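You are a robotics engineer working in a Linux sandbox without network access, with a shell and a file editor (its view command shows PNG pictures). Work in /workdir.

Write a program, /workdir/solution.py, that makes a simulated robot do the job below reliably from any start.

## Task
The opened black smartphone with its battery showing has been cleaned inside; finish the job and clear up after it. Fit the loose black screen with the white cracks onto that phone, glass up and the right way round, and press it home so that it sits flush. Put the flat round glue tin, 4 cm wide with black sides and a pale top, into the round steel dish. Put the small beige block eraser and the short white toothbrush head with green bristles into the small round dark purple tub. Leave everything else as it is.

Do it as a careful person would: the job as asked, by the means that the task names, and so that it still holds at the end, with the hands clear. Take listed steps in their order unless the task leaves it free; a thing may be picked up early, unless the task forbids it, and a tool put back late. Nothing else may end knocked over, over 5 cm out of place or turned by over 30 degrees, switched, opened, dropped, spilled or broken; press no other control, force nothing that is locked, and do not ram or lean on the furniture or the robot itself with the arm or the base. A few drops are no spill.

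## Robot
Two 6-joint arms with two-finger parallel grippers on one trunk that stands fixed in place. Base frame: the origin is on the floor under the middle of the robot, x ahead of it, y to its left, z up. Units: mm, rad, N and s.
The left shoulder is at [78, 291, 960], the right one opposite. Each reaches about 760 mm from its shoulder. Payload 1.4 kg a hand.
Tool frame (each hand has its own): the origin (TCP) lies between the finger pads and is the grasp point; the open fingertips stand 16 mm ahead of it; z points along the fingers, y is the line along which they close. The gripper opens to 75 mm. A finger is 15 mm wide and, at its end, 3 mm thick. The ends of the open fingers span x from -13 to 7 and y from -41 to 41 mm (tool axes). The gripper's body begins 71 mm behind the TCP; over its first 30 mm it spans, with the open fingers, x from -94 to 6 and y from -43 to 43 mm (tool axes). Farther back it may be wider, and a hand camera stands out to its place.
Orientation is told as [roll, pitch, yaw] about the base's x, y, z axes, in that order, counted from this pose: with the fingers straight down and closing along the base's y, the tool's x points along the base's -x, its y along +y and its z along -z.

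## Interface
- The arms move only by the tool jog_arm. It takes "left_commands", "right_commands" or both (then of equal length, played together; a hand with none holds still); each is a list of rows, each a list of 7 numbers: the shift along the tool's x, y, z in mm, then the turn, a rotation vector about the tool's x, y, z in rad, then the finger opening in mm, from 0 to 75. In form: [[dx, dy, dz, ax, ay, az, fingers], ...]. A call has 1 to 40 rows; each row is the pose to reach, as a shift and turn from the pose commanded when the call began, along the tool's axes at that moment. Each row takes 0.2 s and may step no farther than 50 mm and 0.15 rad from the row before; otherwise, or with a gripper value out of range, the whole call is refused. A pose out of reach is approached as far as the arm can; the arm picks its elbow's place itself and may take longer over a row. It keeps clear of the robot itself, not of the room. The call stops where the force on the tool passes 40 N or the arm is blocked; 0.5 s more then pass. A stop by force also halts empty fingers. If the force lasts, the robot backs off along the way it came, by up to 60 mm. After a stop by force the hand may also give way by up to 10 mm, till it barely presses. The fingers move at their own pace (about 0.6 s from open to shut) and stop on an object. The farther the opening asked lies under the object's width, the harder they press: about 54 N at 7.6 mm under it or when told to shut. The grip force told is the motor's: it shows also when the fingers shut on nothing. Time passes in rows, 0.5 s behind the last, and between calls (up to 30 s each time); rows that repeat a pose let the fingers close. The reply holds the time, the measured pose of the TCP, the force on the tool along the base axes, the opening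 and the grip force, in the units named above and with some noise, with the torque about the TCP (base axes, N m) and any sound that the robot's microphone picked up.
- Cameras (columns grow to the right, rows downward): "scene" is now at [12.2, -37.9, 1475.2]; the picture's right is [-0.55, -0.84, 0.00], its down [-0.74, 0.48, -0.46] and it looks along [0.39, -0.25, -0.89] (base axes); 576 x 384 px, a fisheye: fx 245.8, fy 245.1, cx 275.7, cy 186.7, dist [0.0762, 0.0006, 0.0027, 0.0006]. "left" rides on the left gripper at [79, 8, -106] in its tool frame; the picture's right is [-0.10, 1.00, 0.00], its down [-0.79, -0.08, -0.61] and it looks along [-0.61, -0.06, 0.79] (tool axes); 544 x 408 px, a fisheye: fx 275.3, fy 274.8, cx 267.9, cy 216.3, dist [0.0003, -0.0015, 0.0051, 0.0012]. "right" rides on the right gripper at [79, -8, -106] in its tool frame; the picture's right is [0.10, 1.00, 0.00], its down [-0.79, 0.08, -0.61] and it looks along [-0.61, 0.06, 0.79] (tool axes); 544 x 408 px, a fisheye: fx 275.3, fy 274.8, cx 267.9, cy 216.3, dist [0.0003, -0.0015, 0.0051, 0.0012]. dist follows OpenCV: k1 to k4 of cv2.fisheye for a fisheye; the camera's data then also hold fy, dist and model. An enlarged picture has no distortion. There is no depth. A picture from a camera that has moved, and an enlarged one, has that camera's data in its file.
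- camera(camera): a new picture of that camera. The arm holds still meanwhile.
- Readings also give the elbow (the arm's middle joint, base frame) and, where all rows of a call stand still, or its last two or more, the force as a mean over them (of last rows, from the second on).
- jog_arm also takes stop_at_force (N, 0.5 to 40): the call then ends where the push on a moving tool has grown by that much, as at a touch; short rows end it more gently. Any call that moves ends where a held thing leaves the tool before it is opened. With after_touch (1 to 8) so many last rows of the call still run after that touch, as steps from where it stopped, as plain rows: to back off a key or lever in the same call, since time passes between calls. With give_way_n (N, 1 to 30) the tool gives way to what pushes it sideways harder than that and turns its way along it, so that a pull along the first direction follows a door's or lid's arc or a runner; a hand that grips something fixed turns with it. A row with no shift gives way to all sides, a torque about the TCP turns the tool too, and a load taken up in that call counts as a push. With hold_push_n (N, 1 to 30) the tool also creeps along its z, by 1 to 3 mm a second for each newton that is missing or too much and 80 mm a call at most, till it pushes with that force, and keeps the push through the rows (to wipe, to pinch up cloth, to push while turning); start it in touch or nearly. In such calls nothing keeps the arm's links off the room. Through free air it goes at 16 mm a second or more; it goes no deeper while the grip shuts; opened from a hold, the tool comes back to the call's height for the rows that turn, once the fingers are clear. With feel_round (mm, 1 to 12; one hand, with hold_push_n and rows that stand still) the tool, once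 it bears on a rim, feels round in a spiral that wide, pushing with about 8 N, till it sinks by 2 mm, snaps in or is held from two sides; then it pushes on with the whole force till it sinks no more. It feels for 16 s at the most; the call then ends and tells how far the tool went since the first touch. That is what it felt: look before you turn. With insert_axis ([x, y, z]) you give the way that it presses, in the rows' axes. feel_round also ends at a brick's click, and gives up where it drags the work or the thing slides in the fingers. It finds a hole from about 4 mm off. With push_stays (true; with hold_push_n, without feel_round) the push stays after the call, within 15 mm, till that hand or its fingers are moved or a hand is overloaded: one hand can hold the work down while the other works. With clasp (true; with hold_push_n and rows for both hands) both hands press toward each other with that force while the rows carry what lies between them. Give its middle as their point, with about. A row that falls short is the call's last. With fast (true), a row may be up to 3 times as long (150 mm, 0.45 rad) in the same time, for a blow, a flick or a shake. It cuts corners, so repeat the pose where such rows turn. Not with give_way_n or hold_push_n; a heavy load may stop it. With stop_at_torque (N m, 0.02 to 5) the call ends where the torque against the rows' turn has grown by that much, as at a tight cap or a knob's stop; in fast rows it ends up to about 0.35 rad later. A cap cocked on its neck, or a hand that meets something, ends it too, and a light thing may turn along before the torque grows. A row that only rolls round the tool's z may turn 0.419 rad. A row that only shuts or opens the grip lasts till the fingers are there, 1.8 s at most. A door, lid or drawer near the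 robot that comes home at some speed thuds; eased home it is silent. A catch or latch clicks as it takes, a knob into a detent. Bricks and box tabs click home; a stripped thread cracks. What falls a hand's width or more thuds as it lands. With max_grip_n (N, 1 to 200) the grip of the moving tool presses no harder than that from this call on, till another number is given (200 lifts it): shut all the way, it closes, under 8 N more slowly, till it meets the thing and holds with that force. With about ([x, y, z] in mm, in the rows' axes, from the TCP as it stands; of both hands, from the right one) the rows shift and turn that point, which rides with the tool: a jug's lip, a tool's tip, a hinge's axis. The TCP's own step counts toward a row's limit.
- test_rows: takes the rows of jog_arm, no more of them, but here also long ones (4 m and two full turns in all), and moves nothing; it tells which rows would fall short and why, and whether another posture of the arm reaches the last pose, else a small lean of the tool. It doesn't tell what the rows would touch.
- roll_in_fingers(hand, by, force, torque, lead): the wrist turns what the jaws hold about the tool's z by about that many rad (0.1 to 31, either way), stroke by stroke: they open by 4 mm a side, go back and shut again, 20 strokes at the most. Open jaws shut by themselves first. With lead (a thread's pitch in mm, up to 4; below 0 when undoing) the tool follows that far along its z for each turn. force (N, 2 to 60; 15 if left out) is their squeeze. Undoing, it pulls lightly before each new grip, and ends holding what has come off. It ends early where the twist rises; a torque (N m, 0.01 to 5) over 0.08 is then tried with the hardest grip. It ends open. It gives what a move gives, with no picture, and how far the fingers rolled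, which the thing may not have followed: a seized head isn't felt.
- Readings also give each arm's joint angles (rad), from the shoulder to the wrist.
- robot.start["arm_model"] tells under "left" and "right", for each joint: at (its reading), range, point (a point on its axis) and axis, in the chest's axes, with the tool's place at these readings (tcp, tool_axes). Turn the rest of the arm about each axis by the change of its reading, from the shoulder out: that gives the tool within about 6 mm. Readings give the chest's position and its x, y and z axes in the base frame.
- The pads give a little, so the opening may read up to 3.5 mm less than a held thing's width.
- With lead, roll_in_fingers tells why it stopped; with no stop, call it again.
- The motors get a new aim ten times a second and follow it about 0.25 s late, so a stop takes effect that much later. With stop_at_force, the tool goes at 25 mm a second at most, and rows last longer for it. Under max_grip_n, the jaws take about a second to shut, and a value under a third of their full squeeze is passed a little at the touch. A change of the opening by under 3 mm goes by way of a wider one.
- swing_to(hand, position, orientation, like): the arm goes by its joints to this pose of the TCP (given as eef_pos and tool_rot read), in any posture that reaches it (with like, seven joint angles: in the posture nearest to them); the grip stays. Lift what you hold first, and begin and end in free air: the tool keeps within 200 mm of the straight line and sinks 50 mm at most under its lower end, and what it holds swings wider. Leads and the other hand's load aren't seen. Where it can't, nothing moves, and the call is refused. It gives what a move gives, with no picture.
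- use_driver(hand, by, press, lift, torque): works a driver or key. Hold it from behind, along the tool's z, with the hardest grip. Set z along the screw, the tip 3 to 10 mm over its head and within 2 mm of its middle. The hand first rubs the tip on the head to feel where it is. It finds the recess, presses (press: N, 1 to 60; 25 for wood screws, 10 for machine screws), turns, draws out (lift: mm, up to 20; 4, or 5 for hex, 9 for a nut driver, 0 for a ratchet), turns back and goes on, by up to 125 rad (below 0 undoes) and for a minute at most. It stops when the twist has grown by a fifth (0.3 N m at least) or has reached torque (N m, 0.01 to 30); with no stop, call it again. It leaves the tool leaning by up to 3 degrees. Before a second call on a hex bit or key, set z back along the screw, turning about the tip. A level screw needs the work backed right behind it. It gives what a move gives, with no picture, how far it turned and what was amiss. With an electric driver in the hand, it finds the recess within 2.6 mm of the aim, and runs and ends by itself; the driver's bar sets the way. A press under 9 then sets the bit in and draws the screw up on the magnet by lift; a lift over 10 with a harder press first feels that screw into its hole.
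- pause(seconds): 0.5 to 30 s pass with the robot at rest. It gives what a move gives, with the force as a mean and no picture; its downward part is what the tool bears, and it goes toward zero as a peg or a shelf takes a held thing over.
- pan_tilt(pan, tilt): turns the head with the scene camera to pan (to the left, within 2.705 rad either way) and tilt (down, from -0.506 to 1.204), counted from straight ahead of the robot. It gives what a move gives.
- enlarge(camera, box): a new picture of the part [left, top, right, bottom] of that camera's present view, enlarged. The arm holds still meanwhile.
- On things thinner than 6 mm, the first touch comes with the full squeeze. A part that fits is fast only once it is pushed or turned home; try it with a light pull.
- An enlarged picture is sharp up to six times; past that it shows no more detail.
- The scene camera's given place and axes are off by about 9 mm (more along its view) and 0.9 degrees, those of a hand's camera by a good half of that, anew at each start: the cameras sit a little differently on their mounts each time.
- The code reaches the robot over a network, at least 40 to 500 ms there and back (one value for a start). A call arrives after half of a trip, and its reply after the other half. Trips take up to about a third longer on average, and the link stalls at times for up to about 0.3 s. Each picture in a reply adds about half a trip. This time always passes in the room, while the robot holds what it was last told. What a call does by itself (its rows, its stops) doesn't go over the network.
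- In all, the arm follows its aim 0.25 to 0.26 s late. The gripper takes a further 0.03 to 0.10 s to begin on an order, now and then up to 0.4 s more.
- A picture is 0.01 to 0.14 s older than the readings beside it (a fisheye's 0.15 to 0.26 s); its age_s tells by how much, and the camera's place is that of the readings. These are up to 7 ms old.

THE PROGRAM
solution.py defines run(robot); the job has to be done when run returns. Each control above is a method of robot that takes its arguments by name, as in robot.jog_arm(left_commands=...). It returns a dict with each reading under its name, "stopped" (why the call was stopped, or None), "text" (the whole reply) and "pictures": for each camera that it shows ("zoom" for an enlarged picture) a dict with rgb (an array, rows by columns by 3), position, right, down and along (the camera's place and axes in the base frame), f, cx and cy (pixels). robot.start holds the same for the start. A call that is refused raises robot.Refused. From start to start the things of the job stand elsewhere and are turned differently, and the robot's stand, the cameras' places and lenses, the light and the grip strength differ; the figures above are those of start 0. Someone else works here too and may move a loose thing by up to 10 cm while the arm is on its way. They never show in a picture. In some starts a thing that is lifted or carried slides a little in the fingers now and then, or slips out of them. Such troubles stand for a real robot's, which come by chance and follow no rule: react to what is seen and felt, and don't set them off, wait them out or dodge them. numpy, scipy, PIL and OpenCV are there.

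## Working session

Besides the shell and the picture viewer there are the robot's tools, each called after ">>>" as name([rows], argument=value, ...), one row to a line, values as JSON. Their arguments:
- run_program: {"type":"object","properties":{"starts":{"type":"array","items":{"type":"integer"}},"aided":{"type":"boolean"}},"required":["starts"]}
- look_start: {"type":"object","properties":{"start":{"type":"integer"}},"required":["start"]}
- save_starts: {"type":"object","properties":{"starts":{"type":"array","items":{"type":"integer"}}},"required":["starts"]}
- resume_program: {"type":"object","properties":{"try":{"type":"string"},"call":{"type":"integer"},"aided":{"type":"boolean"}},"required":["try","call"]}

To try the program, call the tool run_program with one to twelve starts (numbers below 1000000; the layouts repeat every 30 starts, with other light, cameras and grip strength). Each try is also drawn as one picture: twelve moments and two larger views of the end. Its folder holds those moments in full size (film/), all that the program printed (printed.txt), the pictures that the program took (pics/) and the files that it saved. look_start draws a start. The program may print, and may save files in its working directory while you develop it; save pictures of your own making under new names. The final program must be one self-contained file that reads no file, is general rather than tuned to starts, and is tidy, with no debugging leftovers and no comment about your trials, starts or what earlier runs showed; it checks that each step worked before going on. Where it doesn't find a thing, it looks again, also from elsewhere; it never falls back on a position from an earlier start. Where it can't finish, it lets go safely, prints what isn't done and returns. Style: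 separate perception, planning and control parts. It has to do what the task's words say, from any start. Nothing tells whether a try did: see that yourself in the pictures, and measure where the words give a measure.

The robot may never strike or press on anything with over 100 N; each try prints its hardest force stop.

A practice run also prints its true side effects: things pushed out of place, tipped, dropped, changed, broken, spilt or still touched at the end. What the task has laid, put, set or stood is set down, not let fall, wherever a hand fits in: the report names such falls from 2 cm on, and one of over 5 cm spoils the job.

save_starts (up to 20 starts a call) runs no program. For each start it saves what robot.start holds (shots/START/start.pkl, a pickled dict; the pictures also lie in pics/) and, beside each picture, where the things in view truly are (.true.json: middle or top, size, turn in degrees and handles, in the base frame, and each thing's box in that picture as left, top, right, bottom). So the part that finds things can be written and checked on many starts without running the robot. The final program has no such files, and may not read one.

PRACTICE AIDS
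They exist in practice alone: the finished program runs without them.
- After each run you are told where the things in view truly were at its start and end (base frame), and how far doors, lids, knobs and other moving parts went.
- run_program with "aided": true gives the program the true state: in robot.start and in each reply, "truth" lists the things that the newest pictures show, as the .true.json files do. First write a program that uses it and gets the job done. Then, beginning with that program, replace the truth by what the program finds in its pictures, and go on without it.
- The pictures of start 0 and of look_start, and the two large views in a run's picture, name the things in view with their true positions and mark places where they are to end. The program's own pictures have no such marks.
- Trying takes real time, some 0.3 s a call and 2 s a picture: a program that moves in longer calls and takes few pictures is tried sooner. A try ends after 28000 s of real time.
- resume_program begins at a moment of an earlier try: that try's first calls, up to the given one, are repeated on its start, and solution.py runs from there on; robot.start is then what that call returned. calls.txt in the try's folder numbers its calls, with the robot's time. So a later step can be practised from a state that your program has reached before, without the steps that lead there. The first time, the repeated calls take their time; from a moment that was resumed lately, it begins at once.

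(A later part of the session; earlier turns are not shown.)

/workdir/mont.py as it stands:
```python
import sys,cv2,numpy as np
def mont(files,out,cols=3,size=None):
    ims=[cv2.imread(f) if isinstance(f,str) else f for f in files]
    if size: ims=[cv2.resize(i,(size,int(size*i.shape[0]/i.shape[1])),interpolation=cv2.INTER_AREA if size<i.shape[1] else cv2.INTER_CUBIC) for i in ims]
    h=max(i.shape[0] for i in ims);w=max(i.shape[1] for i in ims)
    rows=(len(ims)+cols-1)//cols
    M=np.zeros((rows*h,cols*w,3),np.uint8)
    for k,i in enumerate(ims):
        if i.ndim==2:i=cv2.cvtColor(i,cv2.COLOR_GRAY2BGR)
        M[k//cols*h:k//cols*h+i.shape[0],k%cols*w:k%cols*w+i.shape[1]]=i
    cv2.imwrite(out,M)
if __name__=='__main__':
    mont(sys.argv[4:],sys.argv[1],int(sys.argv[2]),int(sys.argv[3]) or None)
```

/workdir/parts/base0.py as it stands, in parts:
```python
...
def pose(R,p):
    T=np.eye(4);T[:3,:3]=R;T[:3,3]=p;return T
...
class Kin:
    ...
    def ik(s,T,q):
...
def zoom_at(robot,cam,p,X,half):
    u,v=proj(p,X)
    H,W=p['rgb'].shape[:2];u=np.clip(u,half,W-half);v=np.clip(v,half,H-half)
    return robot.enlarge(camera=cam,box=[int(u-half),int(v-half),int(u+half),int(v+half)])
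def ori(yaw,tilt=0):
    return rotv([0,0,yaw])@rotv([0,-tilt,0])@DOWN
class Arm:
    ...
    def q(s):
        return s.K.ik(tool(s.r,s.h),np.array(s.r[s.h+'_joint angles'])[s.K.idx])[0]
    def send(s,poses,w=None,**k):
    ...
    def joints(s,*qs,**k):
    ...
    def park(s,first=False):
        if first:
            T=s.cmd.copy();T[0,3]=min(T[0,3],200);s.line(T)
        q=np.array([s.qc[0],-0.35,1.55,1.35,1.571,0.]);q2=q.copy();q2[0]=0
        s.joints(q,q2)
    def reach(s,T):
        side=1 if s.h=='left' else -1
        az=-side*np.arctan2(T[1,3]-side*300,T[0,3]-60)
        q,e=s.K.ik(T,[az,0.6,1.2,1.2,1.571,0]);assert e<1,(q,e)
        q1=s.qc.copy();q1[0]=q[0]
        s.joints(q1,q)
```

View /workdir/v/a.png

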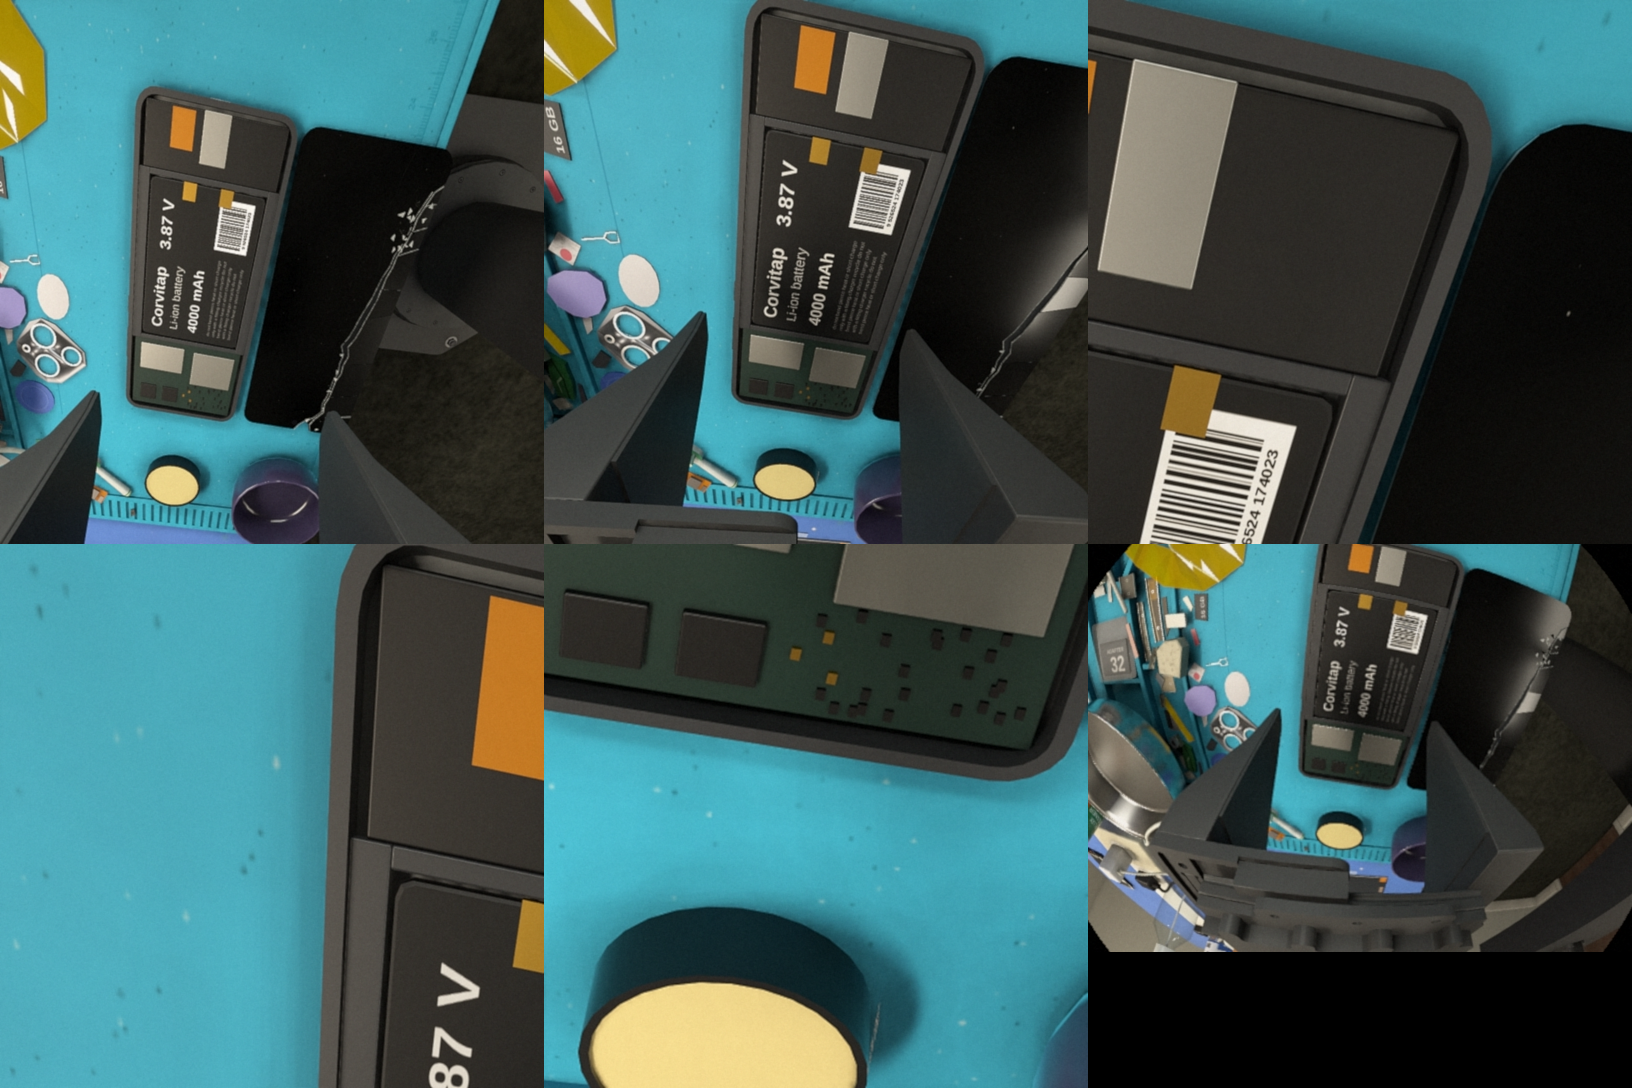

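```bash
cd /workdir
cat > parts/e4.py <<'E'
def run(robot):
    arms={h:Arm(robot,h) for h in ('left','right')};log={'start':robot.start,'hand':[],'fing':[]}
    for a in arms.values(): a.park(True)
    robot.pan_tilt(pan=0.0,tilt=1.0)
    r=robot.camera(camera='scene');p=r['pictures']['scene'];log['scene']=p
    tr={t['name']:t for t in r['truth']};log['truth']=r['truth']
    log['tiles']=[zoom_at(robot,'scene',p,X,50)['pictures']['zoom'] for X in [(400,110,763),(400,-110,763),(610,110,763),(610,-110,763)]]
    for h,A in arms.items():
        for w in (75,8):
            A.send([A.cmd]*4,w=w);r=robot.pause(seconds=0.5)
            log['fing'].append((h,r,robot.enlarge(camera=h,box=[150,130,390,370])['pictures']['zoom']))
        A.send([A.cmd],w=75)
    ph=np.array(tr['cracked phone']['centre']);o=ph-[459,-44,766]
    def look(A,name,X,half=130):
        r=robot.pause(seconds=0.5)
        p=robot.camera(camera=A.h)['pictures'][A.h]
        log['hand'].append((name,A.h,r,p,zoom_at(robot,A.h,p,X,half)['pictures']['zoom']))
    def hover(A,X,yaw,tilt,first=False):
        side=1 if A.h=='left' else -1
        for t in np.arange(tilt,1.0,0.05):
            T=pose(ori(yaw,t),X);q,e=A.K.ik(T,[0.5,0.6,1.2,1.2,1.571,0])
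            if e<0.1 and q[2]>0.3 and q[3]<1.5:break
        print(A.h,X,yaw,t,q)
        if first:A.reach(T)
        else:A.joints(q)
    A=arms['right']
    hover(A,o+[420,-44,860],1.52,0,True);look(A,'pair',o+[420,-44,765],140)
    hover(A,o+[383,-40,805],1.53,0);look(A,'screen',o+[383,-60,765],160)
    hover(A,o+[581,-55,835],0.1,0.45);look(A,'eraser',o+[581,-55,773],110)
    hover(A,o+[386,94,860],0.6,0.35);look(A,'tub',o+[386,94,780],120)
    A.park()
    A=arms['left']
    hover(A,o+[465,95,840],0.0,0.5,True);look(A,'tin',o+[465,95,770],120)
    hover(A,o+[523,94,835],-0.75,0.2);look(A,'brush',o+[523,94,770],110)
    hover(A,o+[640,45,850],-0.4,0.7);look(A,'dish',o+[658,35,780],130)
    pickle.dump(log,open('log.pkl','wb'))
E
cat parts/base0.py parts/e4.py > solution.py
```

```text
(no output)
```

>>> run_program(starts=[0,4,25], aided=true)

```text
start 0: the program ran to its end; ended at 71 s after 53 calls; force stops 0; side effects: none; picture: runs/009_start0/film.png
truly, at the start (base frame, mm): cracked phone middle [459.0, -44.0, 766.0], turned -93.0 degrees; UV glue tin middle [465.0, 95.0, 768.0], turned -90.0 degrees; screw dish top [658.0, 35.0, 784.0], turned -90.0 degrees; rubber eraser middle [581.0, -55.0, 773.0], turned -90.0 degrees; screw tub middle [386.0, 94.0, 781.0], turned 5.0 degrees; toothbrush head middle [523.0, 94.0, 769.0], turned -43.0 degrees; tape wad middle [391.0, 292.0, 761.0], turned -90.0 degrees; abrasive pad middle [408.0, -363.0, 767.0], turned -91.0 degrees; data plug middle [391.0, -330.0, 768.0], turned 165.0 degrees; backlight panel middle [476.0, 225.0, 761.0], turned -177.0 degrees; glue crumb middle [397.0, -269.0, 764.0], turned -90.0 degrees; laminator power switch middle [347.0, 425.0, 809.0],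 turned to -12.0 degrees (shut -12.0, open 12.0); back film middle [469.0, -346.0, 766.0], turned -90.0 degrees; cracked screen middle [383.0, -40.0, 765.0], turned -92.0 degrees; flux syringe plunger middle [437.0, -290.0, 766.0], slid to 0.0 (shut 0.0, open 19.0); steel tweezers arm middle [463.0, -308.0, 767.0], turned to 3.0 degrees (shut 3.0, open 0.0)
truly, at the end (base frame, mm): cracked phone middle [459.0, -44.0, 766.0], turned -93.0 degrees; UV glue tin middle [465.0, 95.0, 768.0], turned -90.0 degrees; screw dish top [658.0, 35.0, 784.0], turned -90.0 degrees; rubber eraser middle [581.0, -55.0, 773.0], turned -90.0 degrees; screw tub middle [386.0, 94.0, 781.0], turned 5.0 degrees; toothbrush head middle [523.0, 94.0, 769.0], turned -43.0 degrees; steel parts dish middle [658.0, 35.0, 791.0], turned -90.0 degrees; black tape scrap middle [605.0, 27.0, 767.0], turned -84.0 degrees; glue strip middle [606.0, 39.0, 763.0], turned -90.0 degrees; label scrap middle [603.0, 55.0, 765.0], turned -90.0 degrees; camera module middle [603.0, 16.0, 767.0], turned -66.0 degrees; metal clip middle [601.0, 56.0, 764.0], turned -90.0 degrees; plastic clip middle [596.0, 33.0, 764.0], turned -90.0 degrees; earthing clip middle [595.0, 66.0, 766.0], turned -90.0 degrees; antenna strip middle [589.0, 50.0, 763.0], turned -90.0 degrees; mesh gasket middle [606.0, -3.0, 765.0], turned -90.0 degrees
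truly, parts that move: laminator power switch turns from -12 (shut) to 12 (open) degrees: -12 at the start, -12 to -12 on the way, -12 at the end; flux syringe plunger slides from 0 (shut) to 19 (open) mm: 0 at the start, 0 to 0 on the way, 0 at the end; steel tweezers arm turns from 3 (shut) to 0 (open) degrees: 3 at the start, 3 to 3 on the way, 3 at the end; laminator lid turns from 0 (shut) to 100 (open) degrees: -0 at the start, -0 to -0 on the way, -0 at the end; laminator start button slides from 0 (shut) to 2 (open) mm: -0 at the start, -0 to -0 on the way, -0 at the end; black tweezers arm turns from 3 (shut) to 0 (open) degrees: 3 at the start, 3 to 3 on the way, 3 at the end
right [420. -44. 860.] 1.52 0.0 [ 0.692  0.86   1.078  1.203  1.571 -0.828]
right [383. -40. 805.] 1.53 0.0 [ 0.752  0.812  1.39   0.939  1.571 -0.778]
right [581. -55. 835.] 0.1 0.45 [0.459 1.163 0.622 0.932 1.724 0.326]
right [386.  94. 860.] 0.6 0.35 [0.888 0.867 1.061 0.876 1.668 0.272]
left [465.  95. 840.] 0.0 0.5 [0.513 0.555 1.709 0.433 1.808 0.459]
left [523.  94. 835.] -0.75 0.2 [ 0.425  1.06   0.79   1.102  1.507 -0.319]
left [640.  45. 850.] -0.4 0.7 [0.416 1.144 0.695 0.602 1.581 0.012]

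start 4: the program ran to its end; ended at 67 s after 53 calls; force stops 0; side effects: none; picture: runs/009_start4/film.png
truly, at the start (base frame, mm): cracked phone middle [459.0, -94.0, 766.0], turned -93.0 degrees; UV glue tin middle [465.0, 45.0, 768.0], turned -90.0 degrees; screw dish top [658.0, -15.0, 784.0], turned -90.0 degrees; rubber eraser middle [581.0, -105.0, 773.0], turned -90.0 degrees; screw tub middle [383.0, 35.0, 780.0], turned -91.0 degrees; toothbrush head middle [523.0, 44.0, 769.0], turned -43.0 degrees; cracked screen middle [383.0, -90.0, 765.0], turned -92.0 degrees; steel spatula middle [408.0, -254.0, 765.0], turned 54.0 degrees; phone battery middle [458.0, -104.0, 766.0], turned -93.0 degrees; black tweezers arm middle [446.0, -249.0, 767.0], turned to 3.0 degrees (shut 3.0, open 0.0); black tweezers middle [453.0, -245.0, 764.0], turned 29.0 degrees; glue crumb middle [397.0, -319.0, 764.0], turned -90.0 degrees; glue syringe plunger middle [467.0, -258.0, 766.0], slid to 0.0 (shut 0.0, open 19.0); tape wad middle [391.0, 242.0, 761.0], turned -90.0 degrees; glue syringe middle [499.0, -239.0, 766.0], turned -150.0 degrees; flux syringe plunger middle [437.0, -340.0, 766.0], slid to 0.0 (shut 0.0, open 19.0)
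truly, at the end (base frame, mm): cracked phone middle [459.0, -94.0, 766.0], turned -93.0 degrees; UV glue tin middle [465.0, 45.0, 768.0], turned -90.0 degrees; screw dish top [658.0, -15.0, 784.0], turned -90.0 degrees; rubber eraser middle [581.0, -105.0, 773.0], turned -90.0 degrees; screw tub middle [383.0, 35.0, 780.0], turned -91.0 degrees; toothbrush head middle [523.0, 44.0, 769.0], turned -43.0 degrees; steel parts dish middle [658.0, -15.0, 791.0], turned -90.0 degrees; black tape scrap middle [605.0, -23.0, 767.0], turned -84.0 degrees; glue strip middle [606.0, -11.0, 763.0], turned -90.0 degrees; camera module middle [603.0, -34.0, 767.0], turned -66.0 degrees; label scrap middle [603.0, 5.0, 765.0], turned -90.0 degrees; plastic clip middle [596.0, -17.0, 764.0], turned -90.0 degrees; metal clip middle [601.0, 6.0, 764.0], turned -90.0 degrees; earthing clip middle [595.0, 16.0, 766.0], turned -90.0 degrees; antenna strip middle [589.0, 0.0, 763.0], turned -90.0 degrees; mesh gasket middle [606.0, -53.0, 765.0], turned -90.0 degrees
truly, parts that move: black tweezers arm turns from 3 (shut) to 0 (open) degrees: 3 at the start, 3 to 3 on the way, 3 at the end; glue syringe plunger slides from 0 (shut) to 19 (open) mm: 0 at the start, 0 to 0 on the way, 0 at the end; flux syringe plunger slides from 0 (shut) to 19 (open) mm: 0 at the start, 0 to 0 on the way, 0 at the end; laminator power switch turns from -12 (shut) to 12 (open) degrees: -12 at the start, -12 to -12 on the way, -12 at the end; laminator start button slides from 0 (shut) to 2 (open) mm: -0 at the start, -0 to -0 on the way, -0 at the end; laminator lid turns from 0 (shut) to 100 (open) degrees: -0 at the start, -0 to -0 on the way, -0 at the end
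right [420. -94. 860.] 1.52 0.0 [ 0.604  0.722  1.32   1.099  1.571 -0.916]
right [383. -90. 805.] 1.53 0.0 [ 0.663  0.695  1.6    0.846  1.571 -0.867]
right [ 581. -105.  835.] 0.1 0.45 [0.374 1.007 0.925 0.775 1.689 0.248]
right [386.  44. 860.] 0.6 0.35 [0.819 0.696 1.363 0.741 1.645 0.207]
left [465.  45. 840.] 0.0 0.5 [0.611 0.653 1.544 0.524 1.849 0.551]
left [523.  44. 835.] -0.75 0.25 [ 0.506  1.148  0.621  1.129  1.511 -0.237]
left [640.  -5. 850.] -0.4 0.75 [0.496 1.278 0.454 0.661 1.636 0.07 ]

start 25: the program ran to its end; ended at 58 s after 53 calls; force stops 0; side effects: none; picture: runs/009_start25/film.png
truly, at the start (base frame, mm): cracked phone middle [409.0, 6.0, 766.0], turned -93.0 degrees; UV glue tin middle [415.0, 145.0, 768.0], turned -90.0 degrees; screw dish top [608.0, 85.0, 784.0], turned -90.0 degrees; screw tub middle [340.0, 149.0, 780.0], turned -90.0 degrees; toothbrush head middle [473.0, 144.0, 769.0], turned -43.0 degrees; abrasive pad middle [358.0, -313.0, 767.0], turned -91.0 degrees; film tab middle [397.0, 236.0, 760.0], turned -90.0 degrees; data plug middle [341.0, -281.0, 768.0], turned 165.0 degrees; back film middle [419.0, -296.0, 766.0], turned -90.0 degrees; tape wad middle [341.0, 342.0, 761.0], turned -90.0 degrees; cracked screen middle [333.0, 10.0, 765.0], turned -92.0 degrees; backlight panel middle [426.0, 275.0, 761.0], turned -177.0 degrees; dirty rag middle [502.0, -297.0, 771.0], its own corners [[417.0, -258.0, 774.0], [435.0, -362.0, 763.0], [595.0, -332.0, 769.0], [571.0, -227.0, 767.0]], 90% lying open; steel tweezers arm middle [413.0, -258.0, 767.0], turned to 3.0 degrees (shut 3.0, open 0.0); steel tweezers middle [419.0, -256.0, 764.0], turned 16.0 degrees; charging port flex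 middle [484.0, 166.0, 766.0], turned -118.0 degrees
truly, at the end (base frame, mm): cracked phone middle [409.0, 6.0, 766.0], turned -93.0 degrees; UV glue tin middle [415.0, 145.0, 768.0], turned -90.0 degrees; screw dish top [608.0, 85.0, 784.0], turned -90.0 degrees; rubber eraser middle [531.0, -5.0, 773.0], turned -90.0 degrees; screw tub middle [340.0, 149.0, 780.0], turned -90.0 degrees; toothbrush head middle [473.0, 144.0, 769.0], turned -43.0 degrees; steel parts dish middle [608.0, 85.0, 791.0], turned -90.0 degrees; black tape scrap middle [555.0, 77.0, 767.0], turned -84.0 degrees; glue strip middle [556.0, 89.0, 763.0], turned -90.0 degrees; camera module middle [553.0, 66.0, 767.0], turned -66.0 degrees; label scrap middle [553.0, 105.0, 765.0], turned -90.0 degrees; plastic clip middle [546.0, 83.0, 764.0], turned -90.0 degrees; metal clip middle [551.0, 106.0, 764.0], turned -90.0 degrees; earthing clip middle [546.0, 116.0, 766.0], turned -90.0 degrees; antenna strip middle [539.0, 100.0, 763.0], turned -90.0 degrees; mesh gasket middle [556.0, 47.0, 765.0], turned -90.0 degrees
truly, parts that move: steel tweezers arm turns from 3 (shut) to 0 (open) degrees: 3 at the start, 3 to 3 on the way, 3 at the end; flux syringe plunger slides from 0 (shut) to 19 (open) mm: 0 at the start, 0 to 0 on the way, 0 at the end; laminator power switch turns from -12 (shut) to 12 (open) degrees: -12 at the start, -12 to -12 on the way, -12 at the end; laminator lid turns from 0 (shut) to 100 (open) degrees: -0 at the start, -0 to -0 on the way, -0 at the end; laminator start button slides from 0 (shut) to 2 (open) mm: -0 at the start, -0 to -0 on the way, -0 at the end; black tweezers arm turns from 3 (shut) to 0 (open) degrees: 3 at the start, 3 to 3 on the way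, 3 at the end
right [370.   6. 860.] 1.52 0.0 [ 0.842  0.854  1.089  1.199  1.571 -0.678]
right [333.  10. 805.] 1.53 0.0 [ 0.911  0.825  1.367  0.95   1.571 -0.619]
right [531.  -5. 835.] 0.1 0.45 [0.587 1.031 0.874 0.833 1.776 0.445]
right [336. 144. 860.] 0.6 0.35 [1.027 0.941 0.926 0.954 1.713 0.404]
left [415. 145. 840.] 0.0 0.5 [0.459 0.329 2.053 0.304 1.785 0.409]
left [473. 144. 835.] -0.75 0.2 [ 0.37   0.734  1.385  0.836  1.497 -0.373]
left [590.  95. 850.] -0.4 0.7 [ 0.365  0.797  1.347  0.298  1.548 -0.027]
```

```bash
cd /workdir; cat > t2.py <<'E'
exec(open('parts/base0.py').read())
from mont import mont
log=pickle.load(open('runs/009_start0/log.pkl','rb'))
bgr=lambda p:cv2.cvtColor(p['rgb'],cv2.COLOR_RGB2BGR)
mont([bgr(z) for n,h,r,p,z in log['hand'][1:]],'v/a.png',3,500)
mont([bgr(z) for h,r,z in log['fing']],'v/b.png',4,350)
print([t for t in log['hand'][-1][2]['truth'] if 'dish' in t['name']])
E
python3 t2.py
```

```text
[{'name': 'screw dish', 'top': [658.0, 35.0, 784.0], 'size': [94.0, 94.0], 'yaw': -90.0}, {'name': 'steel parts dish', 'centre': [658.0, 35.0, 791.0], 'size': [150.0, 146.0, 42.0], 'yaw': -90.0, 'tilt': 0, 'foot_top_z': [770.0, 812.0]}]
```

View /workdir/v/a.png

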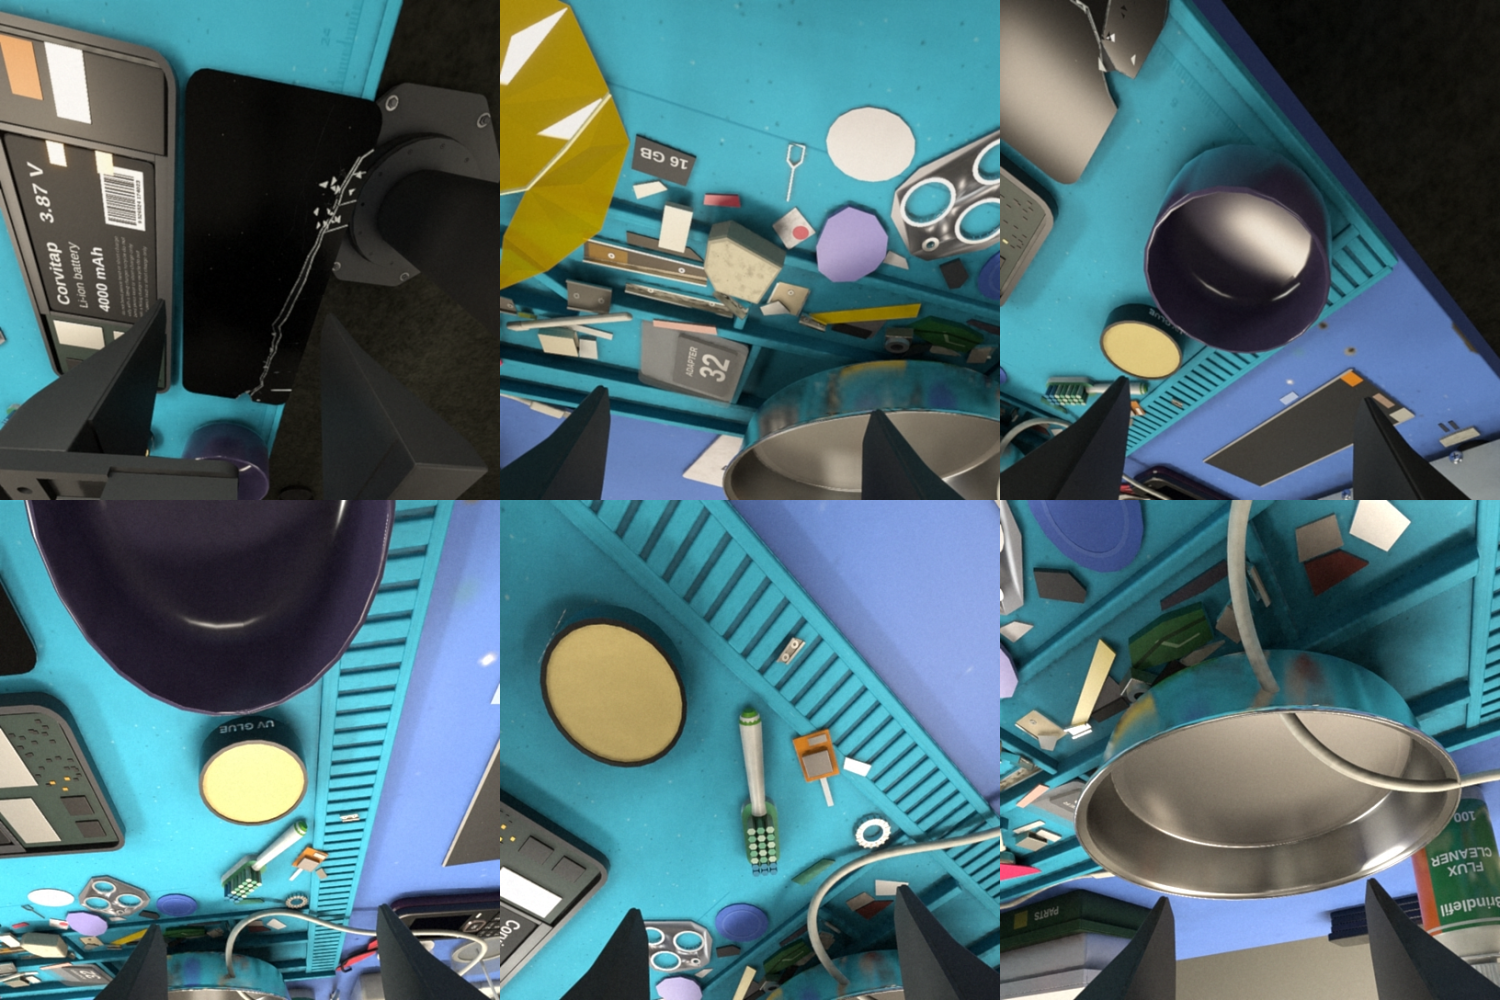

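View /workdir/v/b.png

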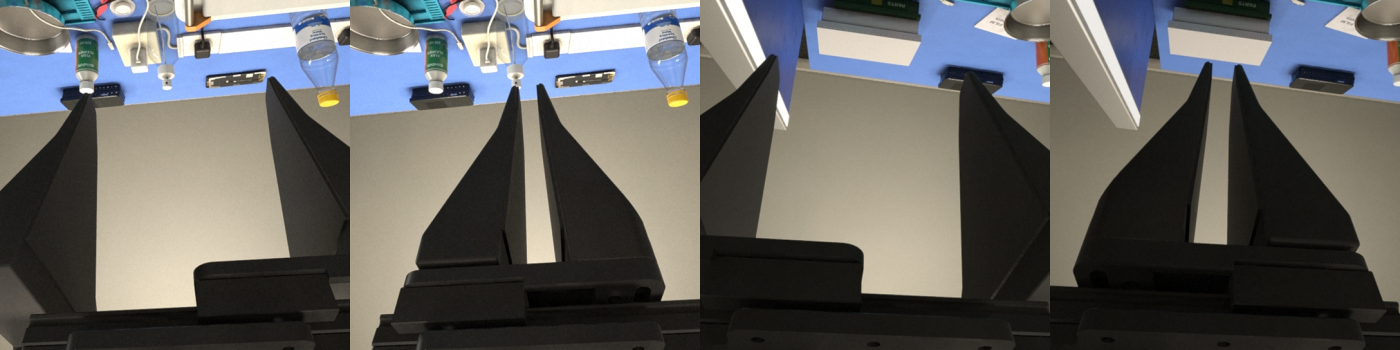

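```bash
cd /workdir
cat > parts/p0_geom.py <<'E'
import cv2
import numpy as np
from scipy.ndimage import gaussian_filter1d, map_coordinates
from scipy.optimize import least_squares
from scipy.spatial.transform import Rotation


# ======================================================================
# Geometry
# ======================================================================

DOWN = np.diag([-1.0, 1.0, -1.0])


def pose(rotation=None, position=(0, 0, 0)):
    result = np.eye(4)
    if rotation is not None:
        result[:3, :3] = rotation
    result[:3, 3] = position
    return result


def inverse(frame):
    return pose(frame[:3, :3].T, -frame[:3, :3].T @ frame[:3, 3])


def turn(vector):
    return Rotation.from_rotvec(vector).as_matrix()


def turn_vector(rotation):
    return Rotation.from_matrix(rotation).as_rotvec()


def step(six):
    """The pose made of a shift (first three numbers) and a rotation vector."""
    return pose(turn(six[3:]), six[:3])


def apply(frame, points):
    return np.asarray(points, float) @ frame[:3, :3].T + frame[:3, 3]


def level(x, y, z, yaw=0.0):
    return pose(turn([0, 0, yaw]), (x, y, z))


def yaw_of(frame):
    return float(np.arctan2(frame[1, 0], frame[0, 0]))


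def wrap(angle, period=2 * np.pi):
    return (angle + period / 2) % period - period / 2


def heading(angle):
    return np.array([np.cos(angle), np.sin(angle), 0.0])


def pointing(yaw, tilt=0.0, lean=0.0):
    """Tool axes: fingers down, tilted forward about the closing line, leant sideways, then yawed."""
    return turn([0, 0, yaw]) @ turn([lean, 0, 0]) @ turn([0, -tilt, 0]) @ DOWN
E
cat > parts/p1_view.py <<'E'


# ======================================================================
# Perception: cameras
# ======================================================================

class View:
    """A picture with its lens and the camera's pose."""

    def __init__(self, picture):
        self.rgb = np.asarray(picture["rgb"], np.uint8)
        self.focal = np.array([picture["f"], picture.get("fy", picture["f"])], float)
        self.centre = np.array([picture["cx"], picture["cy"]], float) - 0.5
        self.dist = picture.get("dist") if picture.get("model") == "fisheye" else None
        axes = np.array([picture["right"], picture["down"], picture["along"]], float).T
        self.pose = pose(Rotation.from_matrix(axes).as_matrix(), picture["position"])
        self.usable = np.ones(self.rgb.shape[:2], np.uint8)

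    def _bend(self, angle):
        return 1 + sum(k * angle ** (2 * i + 2) for i, k in enumerate(self.dist))

    def pixels(self, local):
        """Pixels of points given in the camera's own axes."""
        if self.dist is None:
            flat = local[..., :2] / np.maximum(local[..., 2:], 1e-3)
        else:
            radius = np.maximum(np.hypot(local[..., 0], local[..., 1]), 1e-9)
            angle = np.arctan2(radius, local[..., 2])
            flat = local[..., :2] * (angle * self._bend(angle) / radius)[..., None]
        return flat * self.focal + self.centre

    def project(self, points):
        return self.pixels(apply(inverse(self.pose), points))

    def rays(self, pixels):
        """Unit directions of pixels in the camera's own axes."""
        flat = (np.asarray(pixels, float) - self.centre) / self.focal
        radius = np.maximum(np.linalg.norm(flat, axis=-1, keepdims=True), 1e-9)
        if self.dist is None:
            angle = np.arctan(radius)
        else:
            angle = radius
            for _ in range(12):
                angle = radius / self._bend(angle)
        return np.concatenate([flat / radius * np.sin(angle), np.cos(angle)], axis=-1)

    def on_plane(self, pixels, z):
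        rays = self.rays(pixels) @ self.pose[:3, :3].T
        return self.pose[:3, 3] + rays * ((z - self.pose[2, 3]) / rays[..., 2])[..., None]

    def sees(self, pixels):
        height, width = self.usable.shape
        u, v = np.round(np.clip(pixels, -1, 1e4)).astype(int).T
        inside = (u > 0) & (u < width - 1) & (v > 0) & (v < height - 1)
        return inside & (self.usable[np.clip(v, 0, height - 1), np.clip(u, 0, width - 1)] > 0)

    def colours(self, pixels):
        where = [pixels[..., 1], pixels[..., 0]]
        return np.stack([map_coordinates(self.rgb[..., c], where, order=1, mode="nearest", output=float)
                         for c in range(3)], axis=-1)
E
cat > t3.py <<'E'
exec(open('parts/p0_geom.py').read());exec(open('parts/p1_view.py').read())
import pickle
from mont import mont
np.set_printoptions(precision=2,suppress=True,linewidth=200)
rpy=lambda r:Rotation.from_euler('xyz',r).as_matrix()@DOWN
tool=lambda r,h:pose(rpy(r[h+'_tool_rot']),r[h+'_eef_pos'])
ims=[]
for s in (0,4,25):
    log=pickle.load(open(f'runs/009_start{s}/log.pkl','rb'))
    for h,r,z in log['fing']:
        v=View(z);M=inverse(tool(r,h))@v.pose
        print(s,h,r[h+'_width'],M[:3,3],np.round(M[:3,:3].T.ravel(),4),z['f'],z['cx'],z['cy'])
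        if s==4 and h=='right':
            g=(255*(v.rgb/255.)**0.45).astype(np.uint8)
            ims.append(cv2.resize(g[50:330,:,::-1],None,fx=2.5,fy=2.5,interpolation=cv2.INTER_CUBIC))
mont(ims,'v/a.png',1)
E
python3 t3.py
```

```text
0 left 75.1 [  78.97    7.91 -105.84] [-0.1   1.   -0.   -0.79 -0.08 -0.61 -0.61 -0.06  0.79] 516.1 266.3 186.9
0 left 7.5 [  78.88    8.31 -105.91] [-0.1   1.    0.   -0.79 -0.08 -0.61 -0.61 -0.06  0.79] 516.1 266.3 186.9
0 right 75.1 [  78.94   -7.88 -105.99] [ 0.1   1.    0.   -0.79  0.08 -0.61 -0.61  0.06  0.79] 516.1 266.3 186.9
0 right 8.8 [  78.73   -7.84 -106.22] [ 0.1   1.    0.   -0.79  0.08 -0.61 -0.61  0.06  0.79] 516.1 266.3 186.9
4 left 75.1 [  79.59    7.4  -106.46] [-0.1   1.   -0.   -0.79 -0.08 -0.61 -0.61 -0.06  0.79] 516.1 266.3 186.9
4 left 8.5 [  79.74    7.43 -106.4 ] [-0.1   1.    0.   -0.79 -0.08 -0.61 -0.61 -0.06  0.79] 516.1 266.3 186.9
4 right 75.1 [  79.54   -8.68 -106.94] [ 0.1   1.    0.   -0.79  0.08 -0.61 -0.61  0.06  0.79] 516.1 266.3 186.9
4 right 7.2 [  79.66   -8.88 -106.83] [ 0.1   1.   -0.   -0.79  0.08 -0.61 -0.61  0.06  0.79] 516.1 266.3 186.9
25 left 75.0 [  80.31    7.65 -106.32] [-0.1   1.   -0.   -0.79 -0.08 -0.61 -0.61 -0.06  0.79] 516.1 266.3 186.9
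25 left 8.2 [  80.22    7.66 -106.26] [-0.1   0.99 -0.   -0.79 -0.08 -0.61 -0.61 -0.06  0.79] 516.1 266.3 186.9
25 right 75.0 [  79.79   -7.88 -107.09] [ 0.1   1.   -0.   -0.79  0.08 -0.61 -0.61  0.06  0.79] 516.1 266.3 186.9
25 right 7.9 [  79.9    -7.68 -106.93] [ 0.09  1.   -0.   -0.79  0.07 -0.61 -0.61  0.06  0.79] 516.1 266.3 186.9
```

View /workdir/v/a.png

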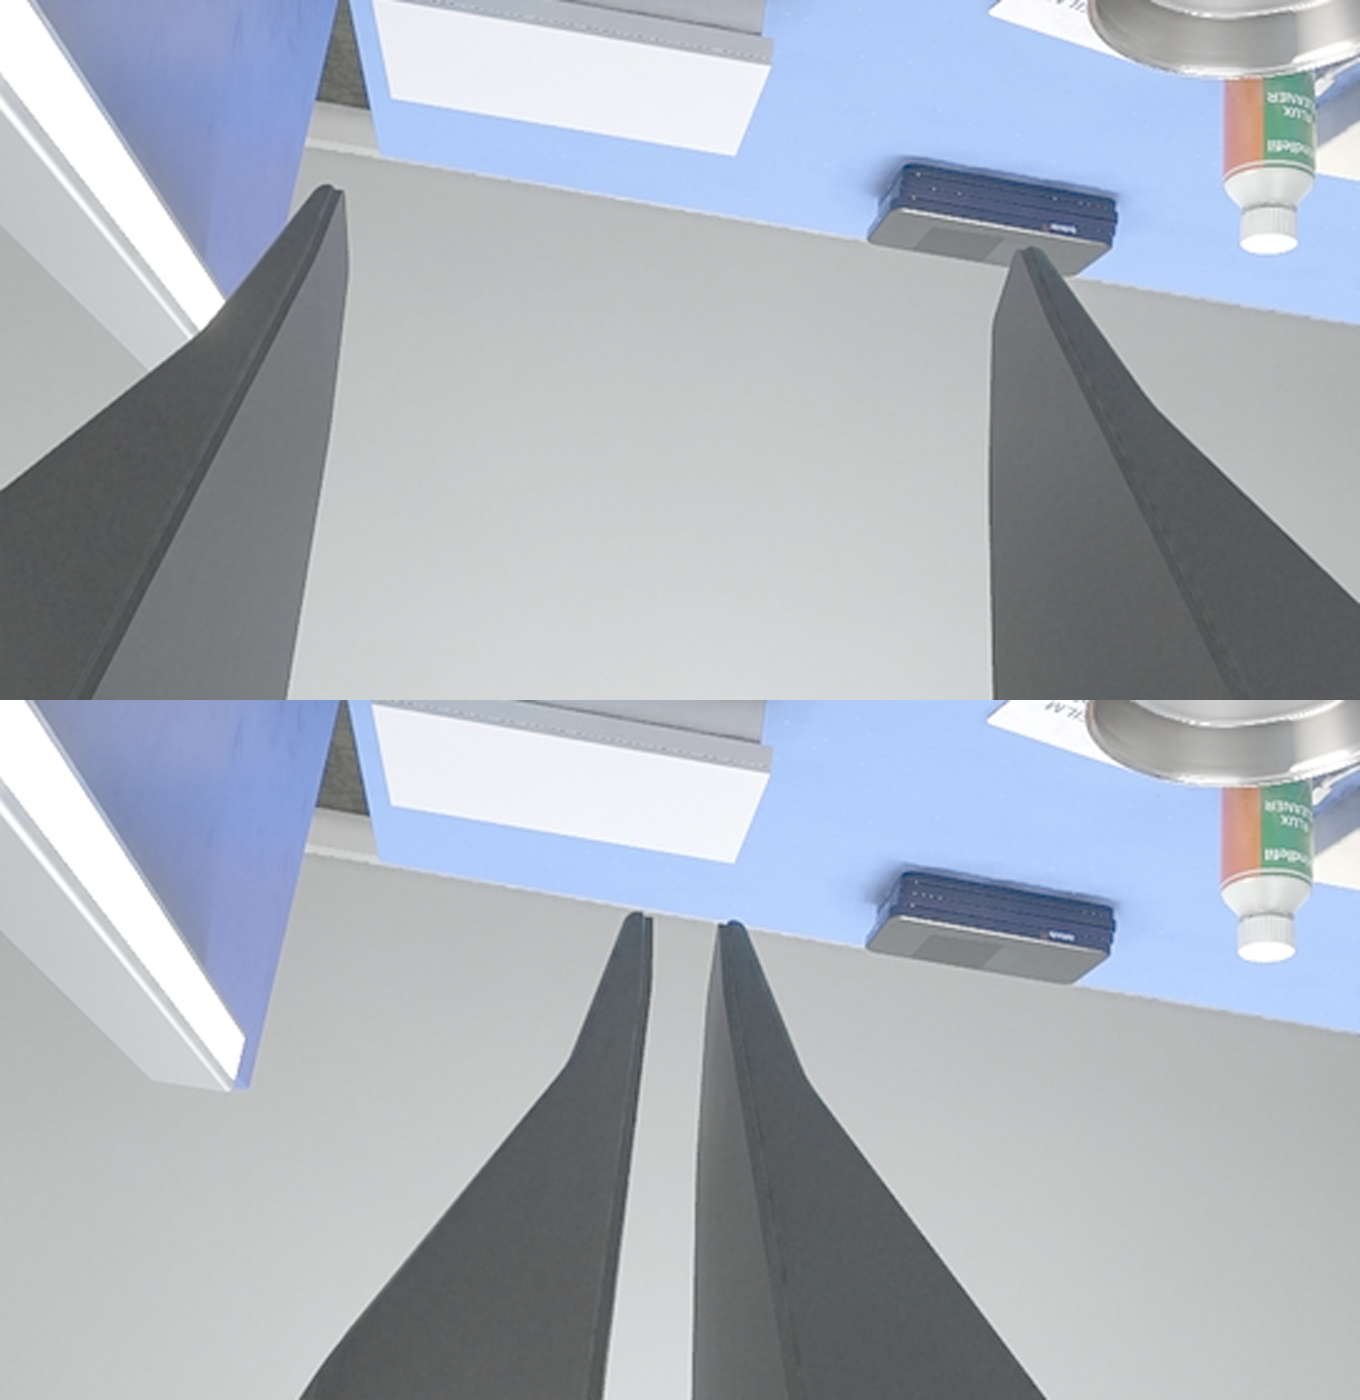

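```bash
cd /workdir; cat > parts/p2_outline.py <<'E'


# ======================================================================
# Perception: fitting known outlines to edges
# ======================================================================

class Outline:
    """Points along a thing's visible edges, with the way along and the way out at each."""

    def __init__(self, points, along, outward):
        self.points, self.along, self.outward = (np.asarray(a, float) for a in (points, along, outward))

    @classmethod
    def polyline(cls, corners, outward, spacing=1.5):
        points, along = [], []
        for a, b in zip(np.asarray(corners, float), np.asarray(corners, float)[1:]):
            count = max(1, int(np.linalg.norm(b - a) / spacing))
            points += [a + (b - a) * (i + 0.5) / count for i in range(count)]
            along += [(b - a) / np.linalg.norm(b - a)] * count
        return cls(points, along, [outward] * len(points))

    @classmethod
    def ellipse(cls, length, width, count=96):
        angle = np.linspace(0, 2 * np.pi, count, endpoint=False)
        c, s, zero = np.cos(angle), np.sin(angle), np.zeros(count)
        return cls(np.c_[c * length / 2, s * width / 2, zero], np.c_[-s, c, zero], np.c_[c, s, zero])

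    @classmethod
    def rectangle(cls, length, width, corner):
        """The four straight sides of a rectangle with rounded corners."""
        a, b = length / 2, width / 2
        sides = []
        for sign in (1, -1):
            sides.append(cls.polyline([(corner - a, sign * b, 0), (a - corner, sign * b, 0)], (0, sign, 0), 2.0))
            sides.append(cls.polyline([(sign * a, corner - b, 0), (sign * a, b - corner, 0)], (sign, 0, 0), 1.0))
        return cls.joined(sides)

    @classmethod
    def joined(cls, parts):
        return cls(*(np.vstack([getattr(p, name) for p in parts]) for name in ("points", "along", "outward")))

    def where(self, keep):
        return Outline(self.points[keep], self.along[keep], self.outward[keep])


def find_edges(view, outline, frame, reach, outside):
    """Seeks the edge near each point of an outline whose pose in the camera's axes is frame.

    outside maps colours to a number that rises when leaving the thing; with None, any edge counts.
    Returns the edge's pixel, its normal, its strength, and whether the point is in view.
    """
    spot = view.pixels(apply(frame, outline.points))
    along = view.pixels(apply(frame, outline.points + 0.2 * outline.along)) - spot
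    along /= np.linalg.norm(along, axis=1, keepdims=True) + 1e-9
    normal = along[:, ::-1] * [1, -1]
    outward = view.pixels(apply(frame, outline.points + 0.2 * outline.outward)) - spot
    normal *= np.where(np.sum(normal * outward, axis=1) < 0, -1, 1)[:, None]
    offsets = np.arange(-reach - 3, reach + 3.01, 0.5)
    lines = spot[:, None] + offsets[:, None] * normal[:, None]
    colours = np.mean([view.colours(lines + side * along[:, None]) for side in (-1.2, 0, 1.2)], axis=0)
    if outside is None:
        slope = np.linalg.norm(gaussian_filter1d(colours, 2.0, axis=1, order=1), axis=2)
    else:
        slope = gaussian_filter1d(outside(colours), 2.0, axis=1, order=1)
    nearness = np.where(np.abs(offsets) <= reach, 1 - 0.5 * (offsets / reach) ** 2, 0)
    best = np.clip(np.argmax(slope * nearness, axis=1), 1, len(offsets) - 2)
    rows = np.arange(len(best))
    before, peak, after = slope[rows, best - 1], slope[rows, best], slope[rows, best + 1]
    shift = np.clip(0.5 * (before - after) / np.minimum(before - 2 * peak + after, -1e-6), -1, 1)
    edge = spot + (offsets[best] + 0.5 * shift)[:, None] * normal
    return edge, normal, peak, view.sees(spot) & view.sees(edge)


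def fit_outline(sightings, frame, spread, reaches, outside, least=1.5):
    """Moves a thing's pose till its outline lies on the edges in (view, outline) pairs.

    spread says how far the pose may be off, as a shift and turn in the thing's own axes;
    reaches are the search widths in mm. Returns the pose and the share of the outline found.
    """
    change = np.zeros(6)
    cameras = [inverse(view.pose) @ frame for view, _ in sightings]
    share = 0.0
    for reach in reaches:
        found, shown = [], 0
        for camera, (view, outline) in zip(cameras, sightings):
            scale = view.focal[0] / np.linalg.norm(apply(camera, outline.points), axis=1).mean()
            edge, normal, strength, seen = find_edges(
                view, outline, camera @ step(change), max(reach * scale, 2.0), outside)
            good = seen & (strength > least)
            shown += seen.sum()
            found.append((view, camera, outline.points[good], edge[good], normal[good], scale))
        if sum(len(item[2]) for item in found) < 12:
            return frame, 0.0

        def misses(six):
            return np.concatenate([np.sum((view.pixels(apply(camera @ step(six), points)) - edge) * normal, axis=1)
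                                   for view, camera, points, edge, normal, _ in found])

        noise = np.concatenate([np.full(len(item[2]), max(0.4, 0.1 * reach * item[5])) for item in found])
        for _ in range(4):
            weight = 1 / (3 * noise * np.sqrt(1 + (misses(change) / (2 * noise)) ** 2) ** 2)
            change = least_squares(lambda six: np.r_[misses(six) * weight, six / spread], change,
                                   x_scale=spread, max_nfev=3).x
        share = float(np.sum(np.abs(misses(change)) < 1.2) / max(shown, 1))
    return frame @ step(change), share


def brightness(colours):
    return colours.mean(axis=-1)


def cyanness(colours):
    return (colours[..., 1] + colours[..., 2]) / 2 - colours[..., 0]
E
cat > dev.py <<'E'
import glob,pickle,sys,time
for _f in sorted(glob.glob('/workdir/parts/p[0-9]*.py')): exec(compile(open(_f).read(),_f,'exec'))
from mont import mont
np.set_printoptions(precision=3,suppress=True,linewidth=200)
rpy=lambda r:Rotation.from_euler('xyz',r).as_matrix()@DOWN
tool=lambda r,h:pose(rpy(r[h+'_tool_rot']),r[h+'_eef_pos'])
six=lambda T:np.r_[T[:3,3],np.degrees(turn_vector(T[:3,:3]))]
def draw(view,pts,im=None,col=(0,0,255),k=1):
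    if im is None: im=cv2.resize(view.rgb[...,::-1].copy(),None,fx=k,fy=k,interpolation=cv2.INTER_CUBIC)
    for u,v in view.project(pts):
        if abs(u)<5000 and abs(v)<5000: cv2.circle(im,(int(((u+.5)*k-.5)*16),int(((v+.5)*k-.5)*16)),10,col,-1,cv2.LINE_AA,4)
    return im
E
cat > t3.py <<'E'
from dev import *
zb=[16,8,-5,-20,-35];zo=[14,-6,-25,-45]
def model(p,w):
    xb=p[:5];yo=p[5:9];zk=p[9];xt=p[10];y0=p[11]
    parts=[]
    for s in (1,-1):
        parts.append(Outline.polyline([(x,s*(w/2+y0),z) for x,z in zip(xb,zb)],(0,-s,0),SP))
        if w>40: parts.append(Outline.polyline([(5,s*(w/2+y0),16),(xb[0],s*(w/2+y0),16)],(0,-s,0),SP))
        parts.append(Outline.polyline([(7,s*(w/2+y),z) for y,z in zip(yo,[14,zk,-25,-45])],(0,s,0),SP))
        parts.append(Outline.polyline([(xt,s*(w/2+0.3),16),(xt,s*(w/2+2.2),16)],(0,0,1),0.4))
    return Outline.joined(parts)
# fixed sample counts so the model is differentiable
def poly(cls,corners,outward,spacing=1.5):
    c=np.asarray(corners,float);P=[];A=[]
    for a,b in zip(c,c[1:]):
        n=5 if spacing<1 else 10
        P+=[a+(b-a)*(i+.5)/n for i in range(n)];A+=[(b-a)/np.linalg.norm(b-a)]*n
    return cls(P,A,[outward]*len(P))
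Outline.polyline=classmethod(poly);SP=1.5
p=np.array([-6,-13,-25,-38,-55, 3,5,10,15, -6,7,0.])
cams=[]
for s in (0,4,25):
    log=pickle.load(open(f'runs/009_start{s}/log.pkl','rb'))
    for h in ('left','right'):
        vs=[]
        for hh,r,z in log['fing']:
            if hh==h:
                v=View(z);v.pose=inverse(tool(r,h))@v.pose
                if vs: v.pose=vs[0][0].pose
                vs.append((v,r[h+'_width']))
        cams.append(vs)
C=np.zeros((len(cams),7))
for it,reach in enumerate([25,18,12,8,5,4,3,2]):
    obs=[]
    for i,vs in enumerate(cams):
        for v,w in vs:
            ww=w if w>40 else w+C[i,6]
            e,n,st,seen=find_edges(v,model(p,ww),inverse(v.pose)@step(C[i,:6]),reach,brightness)
            obs.append((i,v,w,e,n,seen&(st>2)))
    def res(x):
        p=x[:12];C=x[12:].reshape(-1,7);out=[]
        for i,v,w,e,n,g in obs:
            ww=w if w>40 else w+C[i,6]
            out.append(np.sum((v.pixels(apply(inverse(v.pose)@step(C[i,:6]),model(p,ww).points))-e)*n,1)[g]/1.0)
        out.append((C/[3,3,3,.006,.006,.006,.3]).ravel());out.append([(p[10]-7)/.3,p[11]/.3])
        return np.concatenate(out)
    s=least_squares(res,np.r_[p,C.ravel()],loss='soft_l1',f_scale=max(.5,reach/6),max_nfev=5,x_scale='jac')
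    p=s.x[:12];C=s.x[12:].reshape(-1,7);print(reach,np.median(np.abs(s.fun)),p)
print(C*[1,1,1,57.3,57.3,57.3,1])
ims=[]
for v,w in cams[3]:
    ims.append(draw(v,apply(step(C[3,:6]),model(p,w).points),k=2)[100:700])
mont(ims,'v/a.png',1)
E
time python3 t3.py
```

```text
25 1.1037177099327875 [ -6.094 -14.184 -23.683 -32.474 -40.723   2.657   6.846  12.147  20.513 -10.674   5.873   0.442]
18 0.6081908918365972 [ -5.912 -13.752 -23.204 -32.334 -41.461   2.655   6.849  12.499  21.27  -10.927   5.847   0.438]
12 0.3607150030131364 [ -5.128 -13.057 -22.761 -32.044 -41.893   2.665   7.276  12.281  20.595 -12.508   5.903   0.424]
8 0.2861091432223811 [ -4.988 -12.898 -22.702 -32.031 -41.989   2.84    7.555  12.442  20.751 -13.047   5.919   0.538]
5 0.2750082013889029 [ -4.858 -12.78  -22.618 -32.015 -42.044   2.864   7.578  12.469  20.767 -13.046   5.901   0.508]
4 0.26975307730104725 [ -4.811 -12.743 -22.591 -32.022 -42.076   2.876   7.582  12.475  20.767 -13.042   5.896   0.5  ]
3 0.2466478032842283 [ -4.679 -12.624 -22.467 -31.937 -41.986   2.906   7.585  12.539  20.83  -12.898   5.954   0.453]
2 0.23981785695331753 [ -4.512 -12.452 -22.275 -31.731 -41.844   2.945   7.591  12.657  20.954 -12.648   6.094   0.376]
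[[-2.123  3.337 -0.617  0.252 -0.255 -0.109 -0.004]
 [ 9.551 -0.912 -3.024 -0.136 -0.227 -0.037 -0.018]
 [ 2.932  1.1   -4.618  0.168 -0.109 -0.435 -0.049]
 [-3.594  1.066  0.156 -0.218 -0.76   0.152  0.094]
 [ 7.326  2.614 -6.584  0.267 -0.698  0.09  -0.016]
 [-2.707  1.134  5.143 -0.14  -0.378  0.747  0.016]]
real	0m13.887s
user	0m16.411s
sys	0m0.153s
```

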